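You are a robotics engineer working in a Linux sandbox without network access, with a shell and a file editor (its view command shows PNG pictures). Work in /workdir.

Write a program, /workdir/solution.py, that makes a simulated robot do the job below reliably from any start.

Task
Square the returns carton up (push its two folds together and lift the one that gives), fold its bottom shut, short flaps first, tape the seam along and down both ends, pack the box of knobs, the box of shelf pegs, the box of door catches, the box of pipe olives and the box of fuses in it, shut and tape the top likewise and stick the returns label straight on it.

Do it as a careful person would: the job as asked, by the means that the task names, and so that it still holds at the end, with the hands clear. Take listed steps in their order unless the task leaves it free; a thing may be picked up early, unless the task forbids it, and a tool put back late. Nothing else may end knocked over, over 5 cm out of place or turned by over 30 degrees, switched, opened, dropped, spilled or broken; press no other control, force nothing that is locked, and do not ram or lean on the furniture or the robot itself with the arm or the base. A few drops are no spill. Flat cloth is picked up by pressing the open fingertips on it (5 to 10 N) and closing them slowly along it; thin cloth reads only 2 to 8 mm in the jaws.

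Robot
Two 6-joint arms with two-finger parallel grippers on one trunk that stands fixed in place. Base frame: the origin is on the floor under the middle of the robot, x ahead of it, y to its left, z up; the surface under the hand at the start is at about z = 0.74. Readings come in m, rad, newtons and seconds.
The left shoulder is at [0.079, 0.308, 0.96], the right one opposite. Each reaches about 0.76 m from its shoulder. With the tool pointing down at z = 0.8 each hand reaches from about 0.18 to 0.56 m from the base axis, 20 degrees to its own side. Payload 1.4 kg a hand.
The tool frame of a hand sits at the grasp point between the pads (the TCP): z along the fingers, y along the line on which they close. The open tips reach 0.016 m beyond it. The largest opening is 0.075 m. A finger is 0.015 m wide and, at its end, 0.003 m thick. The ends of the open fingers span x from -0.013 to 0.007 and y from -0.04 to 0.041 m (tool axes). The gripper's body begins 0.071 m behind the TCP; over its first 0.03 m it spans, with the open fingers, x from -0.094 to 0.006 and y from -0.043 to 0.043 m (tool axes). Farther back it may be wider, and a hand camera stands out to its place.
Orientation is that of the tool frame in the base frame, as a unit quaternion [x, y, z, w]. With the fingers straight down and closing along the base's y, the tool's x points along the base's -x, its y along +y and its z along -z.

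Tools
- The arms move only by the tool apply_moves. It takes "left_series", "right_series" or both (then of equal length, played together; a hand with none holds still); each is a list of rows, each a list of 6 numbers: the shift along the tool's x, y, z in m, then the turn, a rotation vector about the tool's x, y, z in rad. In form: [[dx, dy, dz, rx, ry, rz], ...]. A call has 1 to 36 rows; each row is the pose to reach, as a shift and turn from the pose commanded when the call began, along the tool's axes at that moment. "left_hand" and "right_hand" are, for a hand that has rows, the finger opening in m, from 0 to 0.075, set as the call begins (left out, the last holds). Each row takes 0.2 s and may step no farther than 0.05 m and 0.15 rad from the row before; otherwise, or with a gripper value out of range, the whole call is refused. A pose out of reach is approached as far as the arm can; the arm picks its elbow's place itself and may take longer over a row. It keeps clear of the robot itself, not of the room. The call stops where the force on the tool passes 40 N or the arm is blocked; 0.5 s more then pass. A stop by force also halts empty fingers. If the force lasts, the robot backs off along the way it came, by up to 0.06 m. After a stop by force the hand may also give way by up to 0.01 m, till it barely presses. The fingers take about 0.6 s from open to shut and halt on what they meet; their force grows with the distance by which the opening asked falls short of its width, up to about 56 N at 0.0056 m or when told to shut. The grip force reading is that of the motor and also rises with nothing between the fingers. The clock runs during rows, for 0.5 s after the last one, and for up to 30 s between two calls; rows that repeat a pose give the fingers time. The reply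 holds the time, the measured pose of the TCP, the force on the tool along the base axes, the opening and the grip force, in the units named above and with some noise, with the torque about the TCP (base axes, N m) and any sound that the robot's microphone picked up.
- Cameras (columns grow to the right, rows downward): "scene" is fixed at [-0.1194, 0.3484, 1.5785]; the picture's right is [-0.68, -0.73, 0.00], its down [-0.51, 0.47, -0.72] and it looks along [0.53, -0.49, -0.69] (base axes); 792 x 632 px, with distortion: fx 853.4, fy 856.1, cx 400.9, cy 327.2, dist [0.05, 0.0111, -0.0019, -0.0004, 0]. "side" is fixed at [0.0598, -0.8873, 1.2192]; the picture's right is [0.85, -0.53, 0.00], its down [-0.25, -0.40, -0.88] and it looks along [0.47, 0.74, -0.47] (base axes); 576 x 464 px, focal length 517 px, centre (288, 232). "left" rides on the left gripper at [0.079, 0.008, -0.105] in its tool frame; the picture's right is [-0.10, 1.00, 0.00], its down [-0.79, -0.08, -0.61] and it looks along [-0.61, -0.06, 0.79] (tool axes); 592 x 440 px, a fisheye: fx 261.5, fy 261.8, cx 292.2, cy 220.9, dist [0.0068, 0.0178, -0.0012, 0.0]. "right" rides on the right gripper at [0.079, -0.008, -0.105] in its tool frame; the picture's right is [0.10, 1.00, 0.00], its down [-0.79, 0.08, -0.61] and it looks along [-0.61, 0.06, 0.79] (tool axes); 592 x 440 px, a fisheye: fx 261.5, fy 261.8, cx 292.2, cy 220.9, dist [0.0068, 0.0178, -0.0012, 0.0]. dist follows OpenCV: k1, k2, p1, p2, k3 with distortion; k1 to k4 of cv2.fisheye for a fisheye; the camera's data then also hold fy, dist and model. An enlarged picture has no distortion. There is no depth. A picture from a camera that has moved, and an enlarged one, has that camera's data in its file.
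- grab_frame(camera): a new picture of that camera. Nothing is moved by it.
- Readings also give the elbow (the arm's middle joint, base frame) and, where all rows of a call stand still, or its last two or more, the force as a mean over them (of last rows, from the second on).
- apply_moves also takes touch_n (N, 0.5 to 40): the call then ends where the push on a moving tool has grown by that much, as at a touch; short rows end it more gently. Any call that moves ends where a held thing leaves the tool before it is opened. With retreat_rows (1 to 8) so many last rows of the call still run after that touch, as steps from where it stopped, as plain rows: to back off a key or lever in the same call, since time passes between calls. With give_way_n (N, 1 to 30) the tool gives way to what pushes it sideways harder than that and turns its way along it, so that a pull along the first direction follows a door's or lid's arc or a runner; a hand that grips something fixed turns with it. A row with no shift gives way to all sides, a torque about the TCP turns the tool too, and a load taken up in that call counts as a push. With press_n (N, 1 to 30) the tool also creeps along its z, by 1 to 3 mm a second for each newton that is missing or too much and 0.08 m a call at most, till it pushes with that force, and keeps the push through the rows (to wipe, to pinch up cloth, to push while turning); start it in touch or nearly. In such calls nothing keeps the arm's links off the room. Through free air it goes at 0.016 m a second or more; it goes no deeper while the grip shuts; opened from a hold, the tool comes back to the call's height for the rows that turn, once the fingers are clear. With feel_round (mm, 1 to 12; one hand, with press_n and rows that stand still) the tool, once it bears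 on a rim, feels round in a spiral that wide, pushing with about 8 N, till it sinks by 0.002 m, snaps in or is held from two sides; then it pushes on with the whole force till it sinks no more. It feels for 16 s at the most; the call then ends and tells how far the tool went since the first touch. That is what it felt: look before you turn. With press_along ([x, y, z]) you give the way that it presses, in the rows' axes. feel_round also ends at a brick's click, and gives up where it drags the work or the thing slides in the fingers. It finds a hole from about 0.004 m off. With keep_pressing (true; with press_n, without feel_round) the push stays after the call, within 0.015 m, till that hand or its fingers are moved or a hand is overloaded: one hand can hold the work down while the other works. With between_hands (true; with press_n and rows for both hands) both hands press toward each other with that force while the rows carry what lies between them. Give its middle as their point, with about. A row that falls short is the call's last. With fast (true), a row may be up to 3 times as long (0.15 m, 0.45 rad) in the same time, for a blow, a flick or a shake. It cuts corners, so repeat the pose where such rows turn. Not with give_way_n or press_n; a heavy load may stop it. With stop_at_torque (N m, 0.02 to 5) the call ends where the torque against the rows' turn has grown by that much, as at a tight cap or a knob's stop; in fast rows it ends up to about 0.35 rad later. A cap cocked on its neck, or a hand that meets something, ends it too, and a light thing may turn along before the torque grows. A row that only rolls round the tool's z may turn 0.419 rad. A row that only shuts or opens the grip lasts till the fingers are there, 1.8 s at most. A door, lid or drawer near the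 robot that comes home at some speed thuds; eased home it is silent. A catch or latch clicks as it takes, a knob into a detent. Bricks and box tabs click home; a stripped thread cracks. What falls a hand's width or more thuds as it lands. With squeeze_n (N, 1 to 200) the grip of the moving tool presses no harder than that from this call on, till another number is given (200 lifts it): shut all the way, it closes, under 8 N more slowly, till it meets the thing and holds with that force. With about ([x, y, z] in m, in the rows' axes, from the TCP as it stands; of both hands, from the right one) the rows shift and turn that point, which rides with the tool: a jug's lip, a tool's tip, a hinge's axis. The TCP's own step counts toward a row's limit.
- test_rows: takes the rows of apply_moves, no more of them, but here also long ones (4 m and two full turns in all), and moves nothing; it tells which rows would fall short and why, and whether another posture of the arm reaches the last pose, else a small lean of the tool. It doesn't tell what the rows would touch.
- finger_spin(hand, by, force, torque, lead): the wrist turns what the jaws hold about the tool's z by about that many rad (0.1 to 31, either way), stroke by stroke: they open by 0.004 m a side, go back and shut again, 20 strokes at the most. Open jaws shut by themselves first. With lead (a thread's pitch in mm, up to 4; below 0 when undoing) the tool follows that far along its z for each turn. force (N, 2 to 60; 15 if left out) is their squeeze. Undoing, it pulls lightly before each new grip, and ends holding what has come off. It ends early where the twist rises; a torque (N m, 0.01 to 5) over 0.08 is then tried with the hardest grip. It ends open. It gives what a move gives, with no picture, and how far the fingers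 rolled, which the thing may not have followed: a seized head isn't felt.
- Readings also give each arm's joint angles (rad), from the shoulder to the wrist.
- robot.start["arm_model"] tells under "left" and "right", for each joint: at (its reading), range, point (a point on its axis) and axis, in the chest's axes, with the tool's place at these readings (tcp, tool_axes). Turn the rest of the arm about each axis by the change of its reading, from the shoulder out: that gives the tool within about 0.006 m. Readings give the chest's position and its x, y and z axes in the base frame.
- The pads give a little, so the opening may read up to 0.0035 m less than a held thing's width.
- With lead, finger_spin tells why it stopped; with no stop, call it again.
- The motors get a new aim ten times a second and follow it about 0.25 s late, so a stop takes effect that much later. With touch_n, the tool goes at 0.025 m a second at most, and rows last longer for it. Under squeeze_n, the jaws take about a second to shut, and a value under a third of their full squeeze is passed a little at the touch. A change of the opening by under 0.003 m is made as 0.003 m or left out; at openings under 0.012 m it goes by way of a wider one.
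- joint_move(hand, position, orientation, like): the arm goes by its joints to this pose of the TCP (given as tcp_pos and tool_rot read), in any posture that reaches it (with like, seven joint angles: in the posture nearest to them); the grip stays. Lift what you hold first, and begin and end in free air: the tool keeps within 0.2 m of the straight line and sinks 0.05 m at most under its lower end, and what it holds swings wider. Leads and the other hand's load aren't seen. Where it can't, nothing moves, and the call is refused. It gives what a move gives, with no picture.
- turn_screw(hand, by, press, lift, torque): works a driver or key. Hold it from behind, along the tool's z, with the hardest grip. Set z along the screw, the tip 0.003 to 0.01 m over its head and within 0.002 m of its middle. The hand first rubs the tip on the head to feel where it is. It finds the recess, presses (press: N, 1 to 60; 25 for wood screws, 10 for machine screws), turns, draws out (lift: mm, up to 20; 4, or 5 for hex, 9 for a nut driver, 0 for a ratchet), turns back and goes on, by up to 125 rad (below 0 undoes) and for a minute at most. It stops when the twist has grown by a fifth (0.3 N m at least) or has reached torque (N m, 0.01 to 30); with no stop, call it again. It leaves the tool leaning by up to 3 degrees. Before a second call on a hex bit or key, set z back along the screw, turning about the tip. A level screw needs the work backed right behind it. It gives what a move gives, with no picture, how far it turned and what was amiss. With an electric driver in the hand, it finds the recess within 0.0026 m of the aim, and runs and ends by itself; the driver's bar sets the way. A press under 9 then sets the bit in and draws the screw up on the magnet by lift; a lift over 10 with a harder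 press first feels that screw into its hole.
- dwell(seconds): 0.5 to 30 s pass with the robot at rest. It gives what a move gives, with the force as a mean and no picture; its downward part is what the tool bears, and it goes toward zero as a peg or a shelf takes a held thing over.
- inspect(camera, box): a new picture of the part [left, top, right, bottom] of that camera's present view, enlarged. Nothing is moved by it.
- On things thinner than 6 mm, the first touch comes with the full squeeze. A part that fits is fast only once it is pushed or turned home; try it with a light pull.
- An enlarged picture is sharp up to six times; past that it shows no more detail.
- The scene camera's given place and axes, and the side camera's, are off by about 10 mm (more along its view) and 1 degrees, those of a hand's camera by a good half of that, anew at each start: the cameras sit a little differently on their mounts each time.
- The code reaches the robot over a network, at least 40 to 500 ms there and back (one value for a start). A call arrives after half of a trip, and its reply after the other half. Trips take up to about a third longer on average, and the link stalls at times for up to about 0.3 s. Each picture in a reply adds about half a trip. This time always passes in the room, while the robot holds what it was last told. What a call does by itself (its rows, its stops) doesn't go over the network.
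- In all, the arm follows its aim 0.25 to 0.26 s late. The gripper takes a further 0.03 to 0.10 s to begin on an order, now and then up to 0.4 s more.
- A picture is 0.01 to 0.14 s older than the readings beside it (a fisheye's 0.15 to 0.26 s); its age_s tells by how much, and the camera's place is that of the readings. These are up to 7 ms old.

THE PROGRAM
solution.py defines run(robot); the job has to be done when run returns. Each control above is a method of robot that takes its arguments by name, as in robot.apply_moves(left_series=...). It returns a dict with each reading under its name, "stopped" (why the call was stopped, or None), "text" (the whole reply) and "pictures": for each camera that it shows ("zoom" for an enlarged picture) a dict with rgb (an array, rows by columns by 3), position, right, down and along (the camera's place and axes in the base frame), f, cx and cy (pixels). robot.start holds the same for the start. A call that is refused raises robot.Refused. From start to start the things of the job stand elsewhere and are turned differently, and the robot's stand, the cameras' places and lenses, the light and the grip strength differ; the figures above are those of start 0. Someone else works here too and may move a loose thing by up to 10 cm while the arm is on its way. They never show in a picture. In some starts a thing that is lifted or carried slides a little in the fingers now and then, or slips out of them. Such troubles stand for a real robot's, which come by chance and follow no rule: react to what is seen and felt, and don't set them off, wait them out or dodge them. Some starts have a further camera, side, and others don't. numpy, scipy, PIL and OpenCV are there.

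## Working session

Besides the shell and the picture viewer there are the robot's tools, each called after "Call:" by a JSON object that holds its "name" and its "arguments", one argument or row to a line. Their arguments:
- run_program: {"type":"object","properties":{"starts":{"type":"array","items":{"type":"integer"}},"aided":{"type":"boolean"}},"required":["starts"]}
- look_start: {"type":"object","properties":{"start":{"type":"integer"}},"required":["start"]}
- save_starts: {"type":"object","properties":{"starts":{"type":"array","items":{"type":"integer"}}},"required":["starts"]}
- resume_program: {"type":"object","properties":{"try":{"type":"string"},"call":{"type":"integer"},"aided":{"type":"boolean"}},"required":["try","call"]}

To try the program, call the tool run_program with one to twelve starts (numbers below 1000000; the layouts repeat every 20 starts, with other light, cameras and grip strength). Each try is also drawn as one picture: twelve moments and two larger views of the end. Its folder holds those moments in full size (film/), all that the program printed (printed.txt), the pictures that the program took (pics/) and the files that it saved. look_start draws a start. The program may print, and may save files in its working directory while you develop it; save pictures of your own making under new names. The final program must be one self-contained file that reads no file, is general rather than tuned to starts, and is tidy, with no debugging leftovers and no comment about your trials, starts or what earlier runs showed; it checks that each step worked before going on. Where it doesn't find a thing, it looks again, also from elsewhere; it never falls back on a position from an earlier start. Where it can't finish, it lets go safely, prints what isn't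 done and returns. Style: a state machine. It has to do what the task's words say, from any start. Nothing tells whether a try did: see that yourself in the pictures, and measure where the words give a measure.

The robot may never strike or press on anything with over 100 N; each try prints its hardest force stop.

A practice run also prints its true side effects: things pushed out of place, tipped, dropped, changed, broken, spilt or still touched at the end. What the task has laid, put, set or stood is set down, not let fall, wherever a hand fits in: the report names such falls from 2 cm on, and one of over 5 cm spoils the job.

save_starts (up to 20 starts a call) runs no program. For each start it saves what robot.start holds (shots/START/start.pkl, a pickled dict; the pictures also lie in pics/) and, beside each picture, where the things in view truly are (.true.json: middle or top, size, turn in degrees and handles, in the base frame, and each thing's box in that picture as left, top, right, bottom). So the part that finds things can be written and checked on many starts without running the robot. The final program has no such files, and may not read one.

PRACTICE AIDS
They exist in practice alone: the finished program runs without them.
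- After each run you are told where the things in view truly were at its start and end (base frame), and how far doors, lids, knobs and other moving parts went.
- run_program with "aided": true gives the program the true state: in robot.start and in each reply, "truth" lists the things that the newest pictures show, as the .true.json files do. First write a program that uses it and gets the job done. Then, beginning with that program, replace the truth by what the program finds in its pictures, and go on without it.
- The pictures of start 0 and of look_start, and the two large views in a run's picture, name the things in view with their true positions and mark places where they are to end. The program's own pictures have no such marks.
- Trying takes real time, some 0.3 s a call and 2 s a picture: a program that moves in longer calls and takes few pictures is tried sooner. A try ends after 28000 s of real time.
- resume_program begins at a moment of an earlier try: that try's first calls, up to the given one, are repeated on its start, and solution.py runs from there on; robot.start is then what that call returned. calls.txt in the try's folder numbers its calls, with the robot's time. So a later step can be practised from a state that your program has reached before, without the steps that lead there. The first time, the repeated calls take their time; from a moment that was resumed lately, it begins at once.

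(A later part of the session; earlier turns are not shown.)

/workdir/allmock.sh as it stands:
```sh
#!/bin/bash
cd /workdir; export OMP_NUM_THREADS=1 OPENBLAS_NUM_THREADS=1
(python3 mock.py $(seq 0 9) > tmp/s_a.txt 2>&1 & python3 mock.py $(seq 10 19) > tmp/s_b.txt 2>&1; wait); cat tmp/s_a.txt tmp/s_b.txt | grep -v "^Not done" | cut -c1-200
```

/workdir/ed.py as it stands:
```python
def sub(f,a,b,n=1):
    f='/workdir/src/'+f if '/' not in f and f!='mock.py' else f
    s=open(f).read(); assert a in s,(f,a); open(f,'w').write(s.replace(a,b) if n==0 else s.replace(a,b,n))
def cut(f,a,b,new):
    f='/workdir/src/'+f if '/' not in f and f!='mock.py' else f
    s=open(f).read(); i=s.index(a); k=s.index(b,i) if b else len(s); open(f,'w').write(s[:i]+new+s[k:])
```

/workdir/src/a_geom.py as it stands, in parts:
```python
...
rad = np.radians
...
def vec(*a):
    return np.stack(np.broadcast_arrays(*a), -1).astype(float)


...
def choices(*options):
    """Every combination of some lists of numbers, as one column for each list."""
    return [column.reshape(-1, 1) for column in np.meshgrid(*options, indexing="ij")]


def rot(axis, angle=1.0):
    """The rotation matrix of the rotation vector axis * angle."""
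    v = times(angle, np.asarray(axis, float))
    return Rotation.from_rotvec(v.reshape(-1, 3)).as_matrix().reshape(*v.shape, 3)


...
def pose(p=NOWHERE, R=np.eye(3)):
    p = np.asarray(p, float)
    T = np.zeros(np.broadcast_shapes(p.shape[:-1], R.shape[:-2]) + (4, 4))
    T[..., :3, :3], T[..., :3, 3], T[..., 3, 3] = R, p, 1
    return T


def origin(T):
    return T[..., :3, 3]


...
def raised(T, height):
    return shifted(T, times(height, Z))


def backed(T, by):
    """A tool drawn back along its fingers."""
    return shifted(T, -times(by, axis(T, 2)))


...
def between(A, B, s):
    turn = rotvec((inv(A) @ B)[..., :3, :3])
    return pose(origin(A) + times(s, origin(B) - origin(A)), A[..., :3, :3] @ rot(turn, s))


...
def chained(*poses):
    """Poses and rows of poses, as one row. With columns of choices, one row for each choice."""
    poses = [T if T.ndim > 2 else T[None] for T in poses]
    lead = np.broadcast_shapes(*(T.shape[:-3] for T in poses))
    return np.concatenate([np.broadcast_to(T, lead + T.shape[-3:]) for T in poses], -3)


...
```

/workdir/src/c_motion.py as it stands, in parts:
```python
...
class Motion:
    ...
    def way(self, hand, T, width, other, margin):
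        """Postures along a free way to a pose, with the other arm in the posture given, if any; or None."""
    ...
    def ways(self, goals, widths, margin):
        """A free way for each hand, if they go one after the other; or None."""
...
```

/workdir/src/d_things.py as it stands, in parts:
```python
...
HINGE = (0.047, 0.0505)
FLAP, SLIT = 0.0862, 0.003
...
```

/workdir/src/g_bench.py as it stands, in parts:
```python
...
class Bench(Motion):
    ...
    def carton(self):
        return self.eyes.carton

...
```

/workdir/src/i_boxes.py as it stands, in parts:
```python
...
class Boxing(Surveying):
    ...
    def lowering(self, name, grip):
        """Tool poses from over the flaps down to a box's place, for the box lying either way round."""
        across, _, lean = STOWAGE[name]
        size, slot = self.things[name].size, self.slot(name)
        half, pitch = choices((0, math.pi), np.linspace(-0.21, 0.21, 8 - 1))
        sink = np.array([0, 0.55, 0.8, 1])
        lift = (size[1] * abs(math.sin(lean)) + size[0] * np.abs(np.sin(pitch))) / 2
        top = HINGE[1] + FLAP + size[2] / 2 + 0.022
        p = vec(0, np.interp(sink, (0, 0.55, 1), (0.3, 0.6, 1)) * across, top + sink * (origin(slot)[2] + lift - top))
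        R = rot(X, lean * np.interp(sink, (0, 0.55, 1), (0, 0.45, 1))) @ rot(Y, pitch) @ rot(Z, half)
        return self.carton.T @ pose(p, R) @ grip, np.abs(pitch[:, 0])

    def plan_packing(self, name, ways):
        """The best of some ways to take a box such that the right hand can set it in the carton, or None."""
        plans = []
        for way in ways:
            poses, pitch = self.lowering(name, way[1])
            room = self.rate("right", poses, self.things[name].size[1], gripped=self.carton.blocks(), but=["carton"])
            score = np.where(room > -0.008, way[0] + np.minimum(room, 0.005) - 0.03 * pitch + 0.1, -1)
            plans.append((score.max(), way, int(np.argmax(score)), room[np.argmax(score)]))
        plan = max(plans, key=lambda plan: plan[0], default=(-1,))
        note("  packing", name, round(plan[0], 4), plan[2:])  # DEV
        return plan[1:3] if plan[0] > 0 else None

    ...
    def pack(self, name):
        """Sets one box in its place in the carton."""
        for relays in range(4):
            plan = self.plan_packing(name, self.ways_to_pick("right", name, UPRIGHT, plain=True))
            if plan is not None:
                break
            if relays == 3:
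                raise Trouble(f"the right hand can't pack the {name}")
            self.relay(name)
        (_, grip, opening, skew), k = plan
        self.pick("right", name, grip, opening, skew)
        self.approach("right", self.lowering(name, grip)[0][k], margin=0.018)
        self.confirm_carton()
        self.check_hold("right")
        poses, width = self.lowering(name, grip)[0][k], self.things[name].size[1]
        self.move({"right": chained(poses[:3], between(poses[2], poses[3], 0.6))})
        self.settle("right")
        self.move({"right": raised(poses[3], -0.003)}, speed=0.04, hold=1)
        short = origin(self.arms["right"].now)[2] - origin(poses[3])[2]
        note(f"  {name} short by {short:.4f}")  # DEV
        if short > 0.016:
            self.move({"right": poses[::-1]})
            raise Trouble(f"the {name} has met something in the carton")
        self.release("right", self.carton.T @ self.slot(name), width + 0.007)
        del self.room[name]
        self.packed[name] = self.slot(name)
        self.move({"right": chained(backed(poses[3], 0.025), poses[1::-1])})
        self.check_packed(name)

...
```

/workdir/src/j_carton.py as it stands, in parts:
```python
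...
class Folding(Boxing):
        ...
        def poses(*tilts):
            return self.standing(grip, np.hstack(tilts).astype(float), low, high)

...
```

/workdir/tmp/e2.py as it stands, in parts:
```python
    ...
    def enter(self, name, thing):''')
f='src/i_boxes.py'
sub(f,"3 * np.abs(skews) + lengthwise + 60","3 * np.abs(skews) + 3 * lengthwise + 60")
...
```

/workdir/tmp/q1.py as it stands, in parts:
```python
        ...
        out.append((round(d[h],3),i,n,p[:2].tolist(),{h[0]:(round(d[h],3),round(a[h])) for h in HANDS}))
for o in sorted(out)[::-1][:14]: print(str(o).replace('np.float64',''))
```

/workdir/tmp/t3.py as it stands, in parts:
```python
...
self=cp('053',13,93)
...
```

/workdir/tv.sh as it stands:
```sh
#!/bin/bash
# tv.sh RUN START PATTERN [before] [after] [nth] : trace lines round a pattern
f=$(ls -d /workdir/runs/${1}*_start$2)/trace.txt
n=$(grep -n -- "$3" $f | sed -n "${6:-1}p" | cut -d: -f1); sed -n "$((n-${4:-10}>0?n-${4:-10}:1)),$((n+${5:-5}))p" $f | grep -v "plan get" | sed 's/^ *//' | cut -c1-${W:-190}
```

```bash
cd /workdir && cat > tmp/e1.py <<'E'
from ed import *
cut('src/i_boxes.py','''        half, pitch = choices((0, math.pi), np.linspace''','''    def plan_packing''','''        half, pitch, outward = choices((0, math.pi), rad(np.linspace(-12, 12, 7)), rad([0, 8, 15]))
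        sink = vec(0, 0.27, 0.55, 0.8, 1)
        lift = (size[1] * abs(math.sin(lean)) + size[0] * np.abs(np.sin(pitch))) / 2
        top = HINGE[1] + FLAP + size[2] / 2 + 0.022
        p = vec(0, np.interp(sink, (0, 0.55, 1), (0.3, 0.6, 1)) * across, top + sink * (origin(slot)[2] + lift - top))
        leans = lean * np.interp(sink, (0, 0.55, 1), (0, 0.45, 1)) + outward * np.interp(sink, (0, 0.55), (1, 0))
        return self.carton.T @ pose(p, rot(X, leans) @ rot(Y, pitch) @ rot(Z, half)) @ grip, (np.abs(pitch) + 0.2 * outward)[:, 0]

''')
sub('src/i_boxes.py','''        """Tool poses from over the flaps down to a box's place, for the box lying either way round."""''','''        """Rows of tool poses from over the flaps down to a box's place, and how awkward each row is."""''')
sub('src/i_boxes.py','''            poses, pitch = self.lowering(name, way[1])''','''            poses, awkward = self.lowering(name, way[1])''')
sub('src/i_boxes.py','- 0.03 * pitch + 0.1','- 0.03 * awkward + 0.1')
sub('src/i_boxes.py','''        for way in ways:
            poses,''','''        for way in ways[:16]:
            poses,''')
sub('src/i_boxes.py','chained(poses[:3], between(poses[2], poses[3], 0.6))','chained(poses[:-1], between(poses[-2], poses[-1], 0.6))')
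sub('src/i_boxes.py','raised(poses[3], -0.003)','raised(poses[-1], -0.003)')
sub('src/i_boxes.py','origin(poses[3])[2]','origin(poses[-1])[2]')
sub('src/i_boxes.py','chained(backed(poses[3], 0.025), poses[1::-1])','chained(backed(poses[-1], 0.025), poses[-3::-1])')
E
./py tmp/e1.py; for k in 1 2 3; do SEED=$k ./allmock.sh | grep -v "is packed\|mem"; grep -h "!!! [Rl]" tmp/mock/*/trace.txt | cut -c1-60 | sort | uniq -c | sort -rn | head -5;  grep -h "packing knobs" tmp/mock/*/trace.txt | grep -o "float64([-0-9.]\{6\}" | cut -c9- | sort -n | head -4 | tr '\n' ' '; echo; done
```

```text
      1 !!! limit left [-0.87  0.87  0.39  1.59 -0.04 -0.68]
      1 !!! limit left [-0.86  0.84  0.45  1.56 -0.01 -0.7 ]
      1 !!! REACH left -0.06 travel 687
      1 !!! REACH left -0.06 push_pair 2472
      1 !!! REACH left -0.03 travel 687
0.0016 0.0016 0.0016 0.0017 
0.0015 0.0015 0.0016 0.0017 
Still running in the background as job /tmp/bash_jobs.1000/f95127cd1591 (pid 13422).
```

```bash
cd /workdir; cat /tmp/bash_jobs.1000/f95127cd1591/stdout; cat /tmp/bash_jobs.1000/f95127cd1591/rc; ps aux | grep -c "mock.py"; cat tmp/s_a.txt tmp/s_b.txt | cut -c1-100 | grep -v "is packed"
```

```text
      1 !!! limit left [-0.87  0.87  0.39  1.59 -0.04 -0.68]
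      1 !!! limit left [-0.86  0.84  0.45  1.56 -0.01 -0.7 ]
      1 !!! REACH left -0.06 travel 687
      1 !!! REACH left -0.06 push_pair 2472
      1 !!! REACH left -0.03 travel 687
0.0016 0.0016 0.0016 0.0017 
0.0015 0.0015 0.0016 0.0017 
6 While trying to make room for the carton: there is no way to move the pipe olives aside.
clear > make_room
      2 !!! REACH left -0.0 travel 687
      1 !!! limit left [-0.96  0.9   0.34  1.54  0.06  0.15]
      1 !!! limit left [-0.96  0.9   0.34  1.54  0.04  0.09]
0.0015 0.0016 0.0017 0.0017 
0
1
6 While trying to make room for the carton: there is no way to move the pipe olives aside.
clear > make_room
Not done: make room for the carton; square the carton up; stand it on end; fold the bottom's short f
   mem 382
   mem 382
```

```bash
cd /workdir && W=170 ./tv.sh 059 9 "in recovery ease_off left" 4 1; awk '/=== BOTTOM_SHORT/,/=== BOTTOM_TAPE/' runs/059_start36/trace.txt | grep -E "tips|see|===" | sed 's/^ *//; s/ wall \[[^]]*\]//; s/np.float64//g' | cut -c1-175 | awk '/^tips/{printf "%s ", $0; next}{print}' | sed 's/tips //g; s/, 0\.0/,/g'
```

```text
[195] t=243.7 l p=[320,48,825] e=[-2,1,-2] a=1 F=[0,0,-2] w=66
see confirm fuses [198] sc+si+le share 0.82 n 90 1.00/0.54/0.86 p [0.343 0.058 0.753] yaw 30.6 TRUE [0.333, 0.06, 0.754] -150.0 0
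!!! TROUBLE CLEAR there is no way to move the pipe olives aside
[199] t=248.2 l p=[320,47,825] e=[0,-1,1] a=0 F=[0,1,-1] w=66 r p=[664,-334,830] e=[0,0,0] a=0 F=[-5,1,0] w=71 | left hand out of reach, approached as far as the arm can:
!!! in recovery ease_off left hand out of reach, approached as far as the arm can
[202] t=253.3 l p=[225,-103,950] e=[3,-5,8] a=1 F=[1,1,0] w=66 r p=[418,-343,904] e=[2,-1,-3] a=0 F=[2,0,0] w=71
=== BOTTOM_SHORT call 124 t=208.6 real 581
see watch [128] sc+le+ri share 0.95 n 714 0.99/0.96/0.90 p [ 0.372 -0.164  0.876] yaw -55.1 up 1.00 corner 83 flaps [-1, -1, 0, 0] TRUE [0.302, -0.204, 0.876] yaw -54.0 tilt 9
see watch [136] sc+le+ri share 0.95 n 686 0.99/0.95/0.91 p [ 0.373 -0.161  0.876] yaw -55.2 up 1.00 corner 84 flaps [20, -2, 0, 0] TRUE [0.304, -0.203, 0.876] yaw -54.0 tilt 9
see watch [140] sc+le+ri share 0.92 n 645 0.98/0.97/0.84 p [ 0.373 -0.16   0.875] yaw -55.1 up 1.00 corner 84 flaps [20, -2, 0, 0] TRUE [0.304, -0.203, 0.876] yaw -54.0 tilt 9
see watch [148] sc+le+ri share 0.90 n 614 0.98/0.93/0.81 p [ 0.373 -0.163  0.875] yaw -55.7 up 1.00 corner 84 flaps [20, -2, 21, -1] TRUE [0.304, -0.204, 0.876] yaw -55.0 tilt
see watch [152] sc+le+ri share 0.92 n 584 0.94/0.95/0.87 p [ 0.373 -0.162  0.876] yaw -55.7 up 1.00 corner 84 flaps [20, -1, 21, -1] TRUE [0.304, -0.204, 0.876] yaw -55.0 tilt
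[(7,65), (8,67)] [(38,7), (36,66)] [(59,69), (51,6)] [(79,7), (75,59)] [(120,63), (108,56)] [(136,67), (143,69)] [(136,64), (156,66)] [(140,61), (160,65)] [(139,61), (161,66)] [(139,61), (161,67)] [(140,61), (161,67)] [(140,61), (161,67)] [(140,61), (162,68)] see watch [172] sc+le+ri share 0.94 n 677 0.97/0.96/0.88 p [ 0.367 -0.16   0.876] yaw -56.9 up 1.00 corner 89 flaps [104, -2, 84, -1] TRUE [0.301, -0.206, 0.876] yaw -56.0 til
see watch [176] sc+le+ri share 0.95 n 636 0.98/0.94/0.93 p [ 0.367 -0.16   0.875] yaw -57.1 up 1.00 corner 89 flaps [104, -2, 84, -1] TRUE [0.301, -0.206, 0.876] yaw -56.0 til
[(71,67), (71,67)] [(113,6), (108,66)] [(144,65), (142,64)] [(144,68), (142,64)] [(144,68), (141,64)] [(143,68), (141,65)] [(143,68), (141,65)] [(143,68), (141,65)] [(143,68), (141,65)] [(143,68), (142,65)] [(143,68), (142,65)] [(143,68), (142,65)] [(143,68), (142,65)] see watch [196] sc+le+ri share 0.95 n 672 0.97/0.94/0.91 p [ 0.37  -0.16   0.876] yaw -55.9 up 1.00 corner 90 flaps [104, -2, 90, -1] TRUE [0.305, -0.208, 0.876] yaw -55.0 til
=== BOTTOM_LONG call 196 t=307.8 real 903
see watch [200] sc+le+ri share 0.95 n 591 0.95/0.97/0.92 p [ 0.369 -0.16   0.876] yaw -55.8 up 1.00 corner 90 flaps [104, -2, 90, -1] TRUE [0.305, -0.208, 0.876] yaw -55.0 til
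see watch [208] sc+le+ri share 0.94 n 641 0.93/0.96/0.93 p [ 0.369 -0.159  0.876] yaw -55.9 up 1.00 corner 90 flaps [104, 29, 90, -2] TRUE [0.304, -0.208, 0.876] yaw -55.0 til
see watch [212] sc+le+ri share 0.94 n 722 0.95/0.95/0.91 p [ 0.369 -0.159  0.876] yaw -55.8 up 1.00 corner 90 flaps [104, 29, 90, -2] TRUE [0.304, -0.208, 0.876] yaw -55.0 til
see watch [220] sc+le+ri share 0.93 n 723 0.96/0.94/0.88 p [ 0.367 -0.163  0.876] yaw -56.0 up 1.00 corner 88 flaps [104, 29, 90, 27] TRUE [0.3, -0.209, 0.876] yaw -55.0 tilt 
see watch [224] sc+le+ri share 0.92 n 463 0.83/0.96/0.97 p [ 0.367 -0.163  0.877] yaw -55.7 up 1.00 corner 88 flaps [103, 29, 90, 27] TRUE [0.3, -0.209, 0.876] yaw -55.0 tilt 
[(15,67), (15,64)] [(50,66), (46,69)] [(67,66), (75,67)] [(82,65), (86,72)] [(86,64), (86,71)] [(89,63), (86,73)] [(89,63), (86,73)] see watch [237] sc+le+ri share 0.94 n 637 0.98/0.88/0.96 p [ 0.365 -0.165  0.876] yaw -55.8 up 1.00 corner 87 flaps [103, 51, 90, 51] TRUE [0.299, -0.21, 0.876] yaw -55.0 tilt
=== BOTTOM_TAPE call 237 t=374.3 real 1209
```

```bash
cd /workdir && for d in runs/05[3-8]*_start*; do [ -f $d/trace.txt ] && awk -v d=$d '/tips/{t=$0; f=1} /see (watch|unfold)/&&f{match($0,/flaps \[[^]]*\]/); gsub(/np.float64| +tips |, 0\.0[0-9]*/,"",t); printf "%s %s -> %s\n", d, t, substr($0,RSTART,RLENGTH); f=0}' $d/trace.txt; done; grep -h "short by" runs/058*/trace.txt | tr '\n' ';'; grep "left hand out of reach" runs/059_start9/calls.txt | head -2; sed -n '200p' runs/059_start9/calls.txt | cut -c1-300
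```

```text
runs/053_start10 [(132), (153)] -> flaps [96, -2, 81, -1]
runs/053_start10 [(131), (158)] -> flaps [100, -1, 82, -1]
runs/053_start10 [(87), (88)] -> flaps [100, 51, 86, 51]
runs/058_start13 [(133), (149)] -> flaps [96, -2, 80, -1]
runs/058_start13 [(135), (149)] -> flaps [98, -1, 97, -1]
runs/058_start13 [(88), (90)] -> flaps [97, 51, 101, 52]
runs/058_start13 [(143), (144)] -> flaps [85, 0, 85, -1]
runs/058_start13 [(88), (90)] -> flaps [86, 50, 88, 51]
runs/058_start27 [(142), (136)] -> flaps [85, -2, 91, -3]
runs/058_start27 [(87), (87)] -> flaps [86, 52, 91, 52]
runs/058_start27 [(141), (155)] -> flaps [95, 1, 88, 0]
runs/058_start27 [(87), (88)] -> flaps [96, 52, 90, 52]
  knobs short by -0.0024;  shelf pegs short by 0.0054;  door catches short by -0.0036;  pipe olives short by -0.0043;  fuses short by 0.0069;    [692] t=935.0 r p=[323,31,1019] e=[-2,-3,3] a=2 F=[-1,-2,0] w=22/53 | right hand out of reach, approached as far as the arm can: row 2 (row 2: the arm would meet the other arm; short by 0.014 m and 0.035 rad);    [694] t=936.7 l p=[446,-39,849] e=[-4,2,-8] a=1 F=[1,1,12] w=0 r p=[323,30,1020] e=[0,0,-1] a=0 F=[1,1,-2] w=22/53 | right hand out of reach, approached as far as the arm can: row 1 (row 1: the arm would meet the other arm; short by 0.007 m and 0.017 rad);    [767] t=1035.0 r p=[322,29,1017] e=[-2,-2,3] a=1 F=[0,-1,-2] w=22/52 | right hand out of reach, approached as far as the arm can: row 2 (row 2: the arm would meet the other arm; short by 0.003 m and 0.017 rad);    [769] t=1036.6 l p=[434,-46,849] e=[-4,1,-8] a=2 F=[0,0,12] w=0 r p=[323,28,1017] e=[1,-1,-1] a=0 F=[0,0,-4] w=22/53 | right hand out of reach, approached as far as the arm can: row 1 (row 1: the arm would meet the other arm; short by 0.006 m and 0.017 rad);    [840] t=1132.7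 r p=[326,32,1017] e=[0,-2,3] a=1 F=[0,-2,0] w=22/53 | right hand out of reach, approached as far as the arm can: row 2 (row 2: the arm would meet the other arm; short by 0.013 m and 0.035 rad);    [842] t=1134.4 l p=[436,-45,849] e=[-4,2,-8] a=2 F=[0,0,12] w=0 r p=[326,31,1018] e=[0,0,-2] a=0 F=[-1,1,-1] w=22/54 | right hand out of reach, approached as far as the arm can: row 1 (row 1: the arm would meet the other arm; short by 0.016 m and 0.052 rad);  knobs short by -0.0017;  shelf pegs short by 0.0034;  door catches short by 0.0018;  pipe olives short by 0.0014;  fuses short by -0.0002;200 253.5 s inspect
```

```bash
cd /workdir && cat src/k_tape.py src/l_label.py
```

```text
# ----------------------------------------------------------------------------
# Taping. The right hand draws the gun over the carton from its +x end to its -x end, the handle leading,
# while the left hand holds the flaps and the carton down.
# ----------------------------------------------------------------------------
END = LENGTH / 2 + BOARD
AT_END, ON_TOP, DOWN_THE_END = END + ROLLER, LID + ROLLER, LID - 0.052
STEADYING, BRACED = vec(0, -2.5, -13), vec(-2, -1.5, -14)


def handle_grip(place, lean, side, cant=0.0):
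    """The tool in the gun's frame, leaning toward the roller and canted round the handle.
    Its camera is on the roller's side, or (-1) on the other."""
    R = rot(X, cant) @ axes(vec(np.sin(lean), 0, -np.cos(lean)), x=times(side, X))
    return pose(vec(place, HANDLE[1], 0.008 * np.abs(cant) - 0.002), R)


HANDLE_OPENING = 0.054
WORKING_GRIP = handle_grip(-0.19, rad(22), 1)


def gun_at(carton, x, z, tilt):
    """The gun with its roller at a place in the plane of the seam, its handle raised by some angle (degrees)."""
    ahead = vec(np.cos(rad(tilt)), 0, -np.sin(rad(tilt)))
    side = vec(np.sin(rad(tilt)), 0, np.cos(rad(tilt)))
    return carton.T @ pose(vec(x, 0, z), columns(ahead, side, np.cross(ahead, side)))


def gun_way(first, last):
    """Places, tilts and pushes of the gun: up the first end, along the top, over the edge, down the other end,
    the cut, and away."""
    x = vec(AT_END, AT_END, 0.075, 0, ROLLER - END, -END, -AT_END - 0.012, -AT_END, -AT_END, -AT_END - 0.03)
    z = vec(DOWN_THE_END, LID, *[ON_TOP] * 3, ON_TOP + 0.008, ON_TOP, *[DOWN_THE_END] * 3)
    tilt = vec(first, first, first - 20, (first + last) / 2 - 10, last + 10, last, last, last, 60, 55)
    return x, z, tilt, vec((-6, -6, 0, 0, 0, 0, 0, 6, 5, 0), 0, (0, 0, -7, -7, -7, 0, 0, 0, 0, 0))


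class Taping(Folding):
    def rate_handle(self, poses):
        """How well the right hand can come down on the lying gun in each of some poses."""
        return self.rate("right", chained(over(poses, 0.07), poses), HANDLE_OPENING, ("table", GUN), gripped=self.room["table"])

    def shift_gun(self, places, worth):
        """Carries the gun close over the table, in whatever grip serves, to the best of some places."""
        def way(place, share):
            return between(self.things[GUN].T @ pose(HANDLE), place @ pose(HANDLE), share) @ pose(-HANDLE)

        place, lean, side, cant = choices((-0.195, -0.235, -0.275), rad([-22, -10, 0, 10, 22, 34, 46]), (1, -1), rad([0, -12, -26, -40]))
        grips, gun, arm = handle_grip(place, lean, side, cant), self.things[GUN], self.arms["right"]
        picks = self.rate_handle(gun.T @ grips)
        picks[gaps_of(arm.balls(arm.linkage.inverse(gun.T @ grips[:, 0])[0], 0.02), [], gripped=gun.bounds()) < -0.008] = -1
        ease = np.minimum(picks, 0.01) + (0.2 * place + 0.05 * cant - 0.015 * np.abs(lean))[:, 0]
        plans = [(-1,)]
        for i in [i for i in np.argsort(-ease) if picks[i] > 0.003]:
            room = np.minimum(self.rate_handle(places[:, None] @ grips[i]),
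                              self.rate("right", way(places[:, None], vec(0.25, 0.5, 0.75)) @ grips[i], 0.02, ("table", GUN)))
            score = np.where(room > 0.003, ease[i] + np.minimum(room, 0.012) + worth + 1, -1)
            if score.max(initial=-1) > 0:
                plans.append((score.max(), i, np.argmax(score)))
            if len(plans) > 8:
                break
        _, i, k = plans[best(np.array([plan[0] for plan in plans]), "shift the gun")]
        note("  gun to", origin(places[k]).round(3), deg(yaw_of(axis(places[k], 0))).round(), place[i], deg(lean[i]), side[i], deg(cant[i]))  # DEV
        self.grasp("right", GUN, grips[i, 0], HANDLE_OPENING)
        poses = raised(way(places[k], np.linspace(0, 1, 9)) @ grips[i, 0], 0.012)
        self.move({"right": poses}, speed=0.08, turn=0.5, hold=1)
        self.leave("right", places[k], HANDLE_OPENING)

    def gun_places(self, reach, turns):
        """Free places for the gun round the one where it was found, and how far they are from that."""
        line = np.linspace(-reach, reach, 15 if reach > 0.03 else 5)
        dx, dy, turn = choices(line, line, turns)
        middle = self.taken_from.get(GUN, self.things[GUN].T) @ pose(GUN_MIDDLE)
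        places = (shifted(middle, vec(dx, dy, 0)) @ pose(R=rot(Z, turn)) @ pose(-GUN_MIDDLE))[:, 0]
        zone = [block(site, LENGTH + 0.3, WIDTH + 0.15, 0.3) for site in (self.bottom_site, self.top_site) if reach > 0.03]
        free = self.free_places(self.things[GUN], places, 0.015, [GUN], zone)
        return places[free], (np.hypot(dx, dy) + 0.08 * np.abs(turn))[free, 0]

    def resting_places(self):
        """Places where the gun can be taken and laid down in the working grip."""
        places, far = self.gun_places(0.22, rad(np.arange(0, 101, 10)))
        room = self.rate_handle(places[:, None] @ WORKING_GRIP)
        return places[room > 0.008], (np.minimum(room, 0.018) - 0.1 * far)[room > 0.008]

    def take_gun(self):
        for _ in range(3):
            if self.rate_handle(self.things[GUN].T @ WORKING_GRIP[None, None])[0] < 0.004:
                self.shift_gun(*self.resting_places())
        self.pick("right", GUN, WORKING_GRIP, HANDLE_OPENING)

    def lay_gun(self):
        places, worth = self.resting_places()
        self.put("right", places[best(worth + 1, "lay the gun down")], HANDLE_OPENING)

    def stow_gun(self):
        """Puts the gun back as it was found."""
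        for _ in range(3):
            distance, angle = gap(self.things[GUN].T @ pose(GUN_MIDDLE), self.taken_from[GUN] @ pose(GUN_MIDDLE))
            if distance < 0.026 and angle < rad(14):
                return
            places, far = self.gun_places(0.014, rad([-8, -4, 0, 4, 8]))
            self.shift_gun(places, -0.6 * far)
        raise Trouble("the gun isn't back in its place")

    def plan_taping(self, carton):
        """The gun's tilts at the two ends, and the left hand's holds across the seam and beside it."""
        shut, right, left = carton.folded(range(4), SHUT), self.arms["right"], self.arms["left"]
        balls = Gun().balls()
        held = np.column_stack([at(inv(WORKING_GRIP), balls[:, :3]), balls[:, 3]])
        first, last = choices((95, 100, 105, 110), (20, 25, 30, 35))
        x, z, tilt, push = gun_way(first[:, 0], last[:, 0])
        poses = gun_at(carton, x, z, tilt) @ WORKING_GRIP
        room = self.rate("right", poses, 0.02, ["carton", GUN], touched=shut.blocks(), held=held)
        k = int(np.argmax(np.minimum(room, 0.012) - 0.0002 * (np.abs(first - 105) + np.abs(last - 30))[:, 0]))
        postures = right.bearing(poses[k], Path(poses[k], along(carton.T, push), origin(inv(WORKING_GRIP))).wrench)
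        (middles, radii), (commanded, _) = (right.linkage.balls(Q, 0.02, held) for Q in postures)

        def hold(poses, width, force, stages, cost, **exempt):
            """The robot keeps the arms apart as they are commanded, which is well ahead of where they press."""
            other = middles[stages].reshape(-1, 3), np.tile(radii, len(middles[stages]))
            wrench = np.append(along(carton.T, force), NOWHERE)
            room = np.minimum(self.rate("left", chained(raised(poses, 0.07), poses), width, ["carton", GUN], other=other, **exempt),
                              self.rate("left", poses, width, list(self.room), wrench=wrench))
            told = left.bearing(poses[:, 0], wrench)[1]
            strain = left.strain(poses[:, 0], told)
            room, fine = np.minimum(room, 0.13 - 0.11 * strain), room > -0.01
            P, sizes = left.balls(told[fine])
            arms = off_balls(P[:, :BODY.start], sizes[:BODY.start], commanded[stages, :FINGERS.stop].reshape(-1, 3),
                             np.tile(radii[:FINGERS.stop], len(middles[stages])))
            room[fine] = np.minimum(room[fine], arms - 0.016)
            i = int(np.argmax(2 * np.minimum(room, 0.016) - 0.014 * strain - cost[:, 0] + self.whim(len(cost))))
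            return room[i], inv(carton.T) @ poses[i, 0]

        x, lean, tip, turn, face = choices((-0.01, -0.03, -0.05, -0.07), rad(np.arange(0, 46, 5)), rad([-8, 0, 8]), rad([-15, 0, 15]), (0, math.pi))
        across = hold(carton.T @ tip_at(vec(x, 0, LID), rot(X, tip) @ aimed(turn, lean, face)), OPEN, -18 * Z, slice(3),
                      0.05 * np.abs(x + 0.03) + 0.02 * np.abs(tip) + 0.015 * np.abs(turn), gripped=shut.blocks())
        x, yaw, lean, roll = choices((-0.1, -0.08, -0.06, -0.04, -0.02), rad(np.arange(-130, -19, 10)),
                                     rad(np.arange(30, 73, 7)), rad(np.arange(-180, 180, 30)))
        beside = hold(tip_at(at(carton.T, vec(x, 0.064, LID)), aimed(yaw, lean, roll)), 0, BRACED, slice(2, None),
                      0.2 * np.abs(x + 0.02), touched=shut.blocks())
        note("  taping", first[k], last[k], room[k].round(3), across[0].round(3), origin(across[1]).round(3), axis(across[1], 2).round(2), beside[0].round(3), origin(beside[1]).round(3), axis(beside[1], 2).round(2))  # DEV
        return min(room[k], across[0], beside[0]), (first[k, 0], last[k, 0]), across[1], beside[1]

    def hold_flaps(self, hold):
        """Presses both long flaps down with the open left hand, then narrows it to the seam."""
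        self.travel({"left": raised(self.carton.T @ hold, 0.085)}, {"left": OPEN}, margin=0.015)
        self.confirm_carton(["left"])
        T = self.carton.T @ hold
        self.move({"left": raised(T, 0.07)})
        self.settle("left")
        self.move({"left": Path(raised(T, vec(0.045, 0.02, 0)), times(vec(2, 10, 18), -Z))}, speed=0.06)
        self.move({"left": Path(T, -15 * Z)}, grip={"left": 0.03}, hold=3)
        self.eyes.expect(self.carton.folded(range(4), SHUT), carton_doubt(0.005, 0.04, 0.03))
        if self.off_course("left")[2] > 0.015:
            raise Trouble("the flaps haven't gone down")

    def gauge_gun(self):
        """Looks at the gun in the hand, for where its roller is."""
        name, grip, width = self.holding["right"]
        tool = self.arms["right"].now
        gun = HeldGun(tool, grip)
        views = self.views(corners(gun.bounds()))
        for view in views:
            view.screen = view.screen[:-len(self.arms["right"].held)]
        fit = self.eyes.refine(gun, views, vec(0.003, 0.001, 0.003, 0.01, 0.05, 0.01), self.screens(), starts=(30, 4, 1))
        self.show("gauge", views, fit)  # DEV
        note("  roller in hand off by", (1000 * at(inv(gun.T), origin(fit.thing.T))).round(1))  # DEV
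        if fit.share > 0.4:
            self.holding["right"] = name, inv(fit.thing.T) @ tool, width

    def roller(self):
        """Where the gun's roller is, in the carton's frame."""
        p = origin(inv(self.carton.T) @ self.arms["right"].now @ inv(self.holding["right"][1]))
        note("    roller", (1000 * p).round(), self.heard.count("rip"), "snap" in self.heard)  # DEV
        return p

    def draw(self, x, z, tilt, push=NOWHERE, speed=0.04, lead=NOWHERE, brace=None, hold=0):
        """Takes the roller through some places with some push, and has the left hand change its own to brace."""
        grip = self.holding["right"][1]
        poses = shifted(gun_at(self.carton, np.atleast_1d(x), z, np.asarray(tilt, float)) @ grip, along(self.carton.T, lead))
        paths = {"right": Path(poses, along(self.carton.T, push), origin(inv(grip)))}
        if brace is not None:
            paths["left"] = Path(self.arms["left"].goal, along(self.carton.T, brace))
        self.move(paths, speed, 0.45, hold=hold)
        self.check_hold("right")

    def roll_end(self, end, start, stop, tilt, brace):
        """Rolls up or down an end of the carton; once more and harder, if too little tape is heard to come off.
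        Gives the roller's distance along the carton."""
        self.heard = []
        for force in (6, 7.5):
            self.draw(end * (AT_END + 0.012), start, tilt, speed=0.06)
            self.settle("right")
            self.draw(end * (AT_END - 0.006), start, tilt)
            x = self.roller()[0]
            self.draw(x, start, tilt, -end * force * X, 0.08, brace=brace, hold=1)
            self.draw(x, stop, tilt, -end * force * X, hold=1)
            self.roller()  # DEV
            if self.heard.count("rip") >= 2 or force > 6:
                return x
            self.draw(x + end * vec(0, 0.008), stop, tilt, speed=0.08)

    def roll_top(self, places, z, tilts, lead=NOWHERE):
        """Rolls along the seam from place to place, steering by where the roller has got to."""
        for x in places:
            self.draw(x, z, np.interp(x, *tilts), -7.5 * Z, 0.05, lead)
            lead = np.clip(lead + (vec(x, 0, 0) - self.roller()) * (0.8, 0.6, 0), -0.02, 0.02)
        return lead

    def tape(self):
        """One strip: up the first end, along the seam, down the other end, and the cut."""
        if "right" not in self.holding:
            self.watch()
            self.centre()
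            self.take_gun()
        score, (first, last), across, beside = self.plan_taping(self.carton)
        best(np.array([score + 0.006]), "tape the carton where it stands")
        xs, zs, tilts, _ = gun_way(first, last)
        self.approach("right", gun_at(self.carton, xs[:3] + vec(0.035, 0, 0), zs[:3], tilts[:3]) @ WORKING_GRIP, margin=0.018)
        self.hold_flaps(across)
        self.gauge_gun()
        self.watch()
        x = self.roll_end(1, DOWN_THE_END, LID - 0.012, first, vec(2.5, 0, -15))
        self.draw(x, self.roller()[2], first, speed=0.08, brace=-15 * Z)
        self.draw(vec(x + 0.004, x, END - 0.012), vec(LID, LID + 0.026, LID + 0.022), first - vec(0, 5, 10), speed=0.06)
        self.settle("right")
        self.draw(END - 0.012, ON_TOP - 0.006, first - 10)
        z = self.roller()[2]
        self.draw(END - 0.012, z, first - 10, vec(-1, 0, -8), speed=0.08, hold=1)
        on_top = xs[4:0:-1], tilts[4:0:-1]
        lead = self.roll_top((0.085, 0.065), z, on_top)
        self.shift_hold(beside)
        self.roll_top((0.025, -0.015, -0.055, -0.085, -0.1, xs[4]), z, on_top, lead)
        self.draw(self.roller()[0], z, tilts[4], speed=0.08)
        self.eyes.loosen(carton_doubt(0.003, 0.02))
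        self.watch(["left"])
        self.draw(xs[5:7], z + vec(0.008, 0), last, speed=0.06)
        x = self.roll_end(-1, LID - 0.012, DOWN_THE_END, last, BRACED)
        self.cut()
        self.draw(x - vec(0, 0.03), DOWN_THE_END, 55, speed=0.08, brace=STEADYING)
        self.lift_left()
        self.stand_back(["left"])
        self.draw(x - 0.035, LID + 0.04, 55, speed=0.12)
        self.lay_gun()

    def lift_left(self):
        T = self.arms["left"].now
        self.move({"left": chained(T, raised(T, 0.055))}, speed=0.12)

    def shift_hold(self, beside):
        """Takes the left hand off the seam and presses the carton down beside it."""
        self.lift_left()
        self.travel({"left": raised(self.carton.T @ beside, 0.035)}, {"left": 0}, margin=0.012)
        self.eyes.loosen(carton_doubt(0.003, 0.02, flaps=dict.fromkeys(LONG, 0.06)))
        self.watch(["left"])
        T = self.carton.T @ beside
        self.move({"left": Path(chained(raised(T, 0.02), T, T), times(vec(0, 0, 1), along(self.carton.T, STEADYING)))}, speed=0.08)

    def cut(self):
        """Tilts the gun against the end till its blade is heard to part the tape."""
        self.heard = []
        for tilt, force in ((45, 4), (56, 5), (66, 6), (75, 6)):
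            self.draw(self.roller()[0], DOWN_THE_END, tilt, force * X, speed=0.05)
            if "snap" in self.heard:
                return

    def taped_share(self, line, hand, normal):
        """How much of a line on the carton shows tape: it has another colour than the card beside it, or a glare."""
        P = at(self.carton.T, line[:, None, None] + times([(-0.01, -0.014, -0.037, -0.046), (0.01, 0.014, 0.037, 0.046)], Y) + 0.002 * normal)
        self.face(hand, P[::4, 0, 0], along(self.carton.T, normal), 0.7)
        view = self.eyes.take(hand)
        tones, seen = view.sample(P, self.carton.blocks())
        more = tones[:, :, :2].mean(2) - tones[:, :, 2:].mean(2)
        more[..., 0] = 0.5 * np.maximum(more[..., 0], 0)
        seen = seen.all(2)
        shown = (norm(more) * seen).sum(1) > 0.07 * seen.sum(1)
        note("  tape", "".join("?" if not s.any() else str(int(np.clip(30 * m[s].mean(), 0, 9))) for m, s in zip(norm(more), seen)))  # DEV
        im = view.rgb.copy(); [cv2.circle(im, tuple(p.round().astype(int).tolist()), 1, (0, 255, 0), -1) for p in view.project(P[::3]).reshape(-1, 2)]; cv2.imwrite(f"see/{self.calls():04d}_tape.jpg", im[:, :, ::-1])  # DEV
        return shown[seen.any(1)].mean() if seen.any() else 0.0

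    def check_tape(self):
        self.eyes.loosen(carton_doubt(0.006, 0.05, flaps=dict.fromkeys(LONG, 0.04)))
        self.watch()
        if self.least(LONG) < 70:
            return False
        self.eyes.carton = self.carton.folded(range(4), SHUT)
        down = LID - np.arange(0.006, 0.034, 0.003)
        return (self.taped_share(vec(np.arange(0.006 - END, END - 0.005, 0.004), 0, LID), "right", Z) > 0.92
                and self.taped_share(vec(END, 0, down), "right", X) > 0.75
                and self.taped_share(vec(-END, 0, down), "left", -X) > 0.75)


# ----------------------------------------------------------------------------
# The label. The left hand carries it by its free end, the right fingertip presses it on.
# ----------------------------------------------------------------------------
CARRIED, LAID = rad(-5), rad(15)


def label_grip(pitch, skew, face, droop=0.0):
    """The tool in the label's frame with the jaws above and below its free end, the whole tipped by droop."""
    R = rot(Y, droop) @ rot(Z, skew) @ axes(vec(np.cos(pitch), 0, -np.sin(pitch)), y=times(face, Z))
    return tip_at(LABEL_BITE, R)


class Labelling(Taping):
    def label_place(self, side):
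        return self.carton.T @ pose(vec(0, 0.044 * side, LID + 0.001))

    def plan_label(self):
        """The left hand's grip on the label, the long flap that it goes on, and the right hand's tool axes."""
        pitch, skew, face, side = choices(rad([12, 16, 20, 25]), rad(np.arange(-30, 31, 10)), (1, -1), (1, -1))
        taking = self.things[LABEL].T @ label_grip(pitch, skew, face)
        laying = raised(self.label_place(side) @ label_grip(pitch, skew, face, vec(CARRIED, LAID)), vec(0.08, 0.006))
        room = np.minimum(self.rate("left", chained(backed(taking, 0.045), taking, raised(taking, 0.1)), 0.03, [LABEL],
                                    touched=self.room[LABEL][1:]),
                          self.rate("left", chained(laying, backed(laying[:, 1:], 0.05)), 0.012, ["carton"], touched=self.carton.blocks()))
        cost = 0.01 * np.abs(pitch - rad(15)) + 0.012 * np.abs(skew)
        k = best(np.where(room > -0.002, np.minimum(room, 0.008) - cost[:, 0] + 0.1 + self.whim(len(cost)), -1), "carry the label")
        yaw, lean, roll = choices(rad(np.arange(-60, 140, 20)), rad(np.arange(10, 51, 10)), rad(np.arange(-180, 180, 30)))
        dabs = tip_at(at(self.label_place(side[k, 0]), vec((0.036, 0.036, -0.04), 0, (0, 0.04, 0))), aimed(yaw, lean, roll))
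        room = np.minimum(*(self.rate("right", poses, 0, ["carton"], touched=self.carton.blocks(), other=other) for poses, other in (
            (dabs[:, :2], self.swept("left", laying[k, 1:], 0.012)), (dabs[:, 2:], None))))
        i = best(np.minimum(room, 0.012) - 0.006 * lean[:, 0] + 0.008, "press the label on")
        note("  label", deg(pitch[k]), deg(skew[k]), face[k], side[k], deg(yaw[i]), deg(lean[i]), deg(roll[i]))  # DEV
        return (pitch[k, 0], skew[k, 0], face[k, 0]), side[k, 0], dabs[i, 0, :3, :3]

    def peel_label(self):
        def taking():
            return self.things[LABEL].T @ label_grip(*self.label_plan[0])

        self.enter(LABEL, self.things[LABEL])
        self.watch()
        self.label_plan = self.plan_label()
        self.approach("left", chained(backed(taking(), 0.05), taking()), 0.03, margin=0.015)
        if not self.confirm(LABEL, "left"):
            raise Moved("the label's feeder has moved")
        label, T = self.things[LABEL], taking()
        self.move({"left": shifted(T, -0.03 * axis(label.T, 0))})
        self.settle("left")
        self.move({"left": T}, speed=0.05)
        self.settle("left")
        self.grip({"left": 0}, squeeze_n=30)
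        self.label_is = "held"
        self.room[LABEL] = self.room[LABEL][1:]
        self.move({"left": shifted(T, along(label.T, vec((-0.005, -0.015, -0.03, -0.04), 0, (0.02, 0.045, 0.08, 0.12))))}, speed=0.05)

    def gauge_label(self):
        """Looks at the label in the hand, over the carton. Gives the shift and turn that make up for how it lies there."""
        style, side, _ = self.label_plan
        self.face("right", at(self.label_place(side), vec((-0.03, 0.01, 0.05), 0, 0.06)), Z, 0.92)
        self.arms["left"].let_go()
        self.confirm_carton()
        meant = self.arms["left"].now @ inv(label_grip(*style, CARRIED))
        label = HeldLabel(meant @ pose(LABEL_BITE, rot(Y, style[0] + CARRIED)) @ pose(-LABEL_BITE))
        sigma = np.append(doubt(0.005, 0.08, 0.003, 0.1), (0.15, 0.15))
        fit = self.eyes.refine(label, [view for view in self.views_seen if view.camera != "left"], sigma, self.screens(), starts=(60, 8, 1))
        self.show("gauge label", self.views_seen, fit)  # DEV
        if fit.share > 0.5:
            slip = level(inv(fit.thing.flattened()) @ level(meant, 0), 0)
            note("  label in hand", origin(slip).round(4), deg(yaw_of(axis(slip, 0))).round(1), deg(fit.thing.bends).round())  # DEV
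            return slip
        feeder = self.things[LABEL]
        if self.eyes.refine(feeder, self.views(corners(feeder.blocks()), ()), doubt(0.004, 0.06)).share > 0.6:
            self.label_is = "fed"
            raise Trouble("the label has stayed on its feeder")
        return pose()

    def lay_label(self):
        """Lowers the label till its far end sticks, holds that down and lets the near end go."""
        def laying(height, droop):
            return raised(self.label_place(side) @ slip @ label_grip(*style, droop), height)

        (style, side, R), slip = self.label_plan, pose()
        self.arms["left"].take(0.0, NOWHERE, np.array([(*at(inv(label_grip(*style)), (x, 0, -0.015)), 0.04) for x in (-0.01, 0.03)]))
        self.approach("left", chained(laying(0.08, CARRIED), laying(0.006, LAID)), margin=0.015)
        slip = self.gauge_label()
        place = self.label_place(side)
        self.move({"left": laying(0.06, CARRIED)})
        self.settle("left", within=0.001)
        self.move({"left": laying(vec(0.04, 0.022, 0.006), vec(CARRIED, rad(3), LAID))}, speed=0.04)
        far = tip_at(at(place, (0.036, 0, 0)), R)
        self.travel({"right": raised(far, 0.04)}, {"right": 0}, margin=0.012)
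        self.move({"right": Path(chained(far, far), times(vec(0, 6), -Z))}, speed=0.06)
        self.label_is = "laid"
        self.grip({"left": 0.012})
        away = -axis(place, 0)
        self.move({"left": shifted(laying(0.012, rad(10)), 0.045 * away)}, speed=0.03)
        self.move({"left": shifted(laying(0.08, rad(5)), 0.08 * away), "right": chained(far, raised(far, 0.015))})

    def press_label(self):
        """Presses the right fingertip on the rest of the label, without wiping."""
        _, side, R = self.label_plan
        dabs = tip_at(at(self.label_place(side), vec((0, -0.04), 0, 0)), R)
        self.approach("right", raised(dabs, 0.015), 0, margin=0.01)
        for T in dabs:
            self.move({"right": Path(chained(raised(T, 0.015), T, T, T, raised(T, 0.015)), times(vec(0, 0, 6, 0, 0), -Z))}, speed=0.07)
        self.move({"right": raised(dabs[-1], 0.06)})
        self.stand_back()
        self.check_label(side)

    def check_label(self, side):
        self.eyes.loosen(carton_doubt(0.004, 0.03))
        self.watch()
        fit = self.eyes.refine(Label().placed(self.label_place(side)), self.views_seen, doubt(0.01, 0.15), starts=(40, 4, 1))
        self.show("label", self.views_seen, fit)  # DEV
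        off = inv(self.label_place(side)) @ fit.thing.T
        note("  label off", origin(off).round(3), deg(yaw_of(axis(off, 0))).round(1))  # DEV
        if fit.share < 0.4:
            raise Trouble("the label isn't seen on the carton")
        if abs(yaw_of(axis(off, 0))) > rad(10):
            print("The label lies askew.")
```

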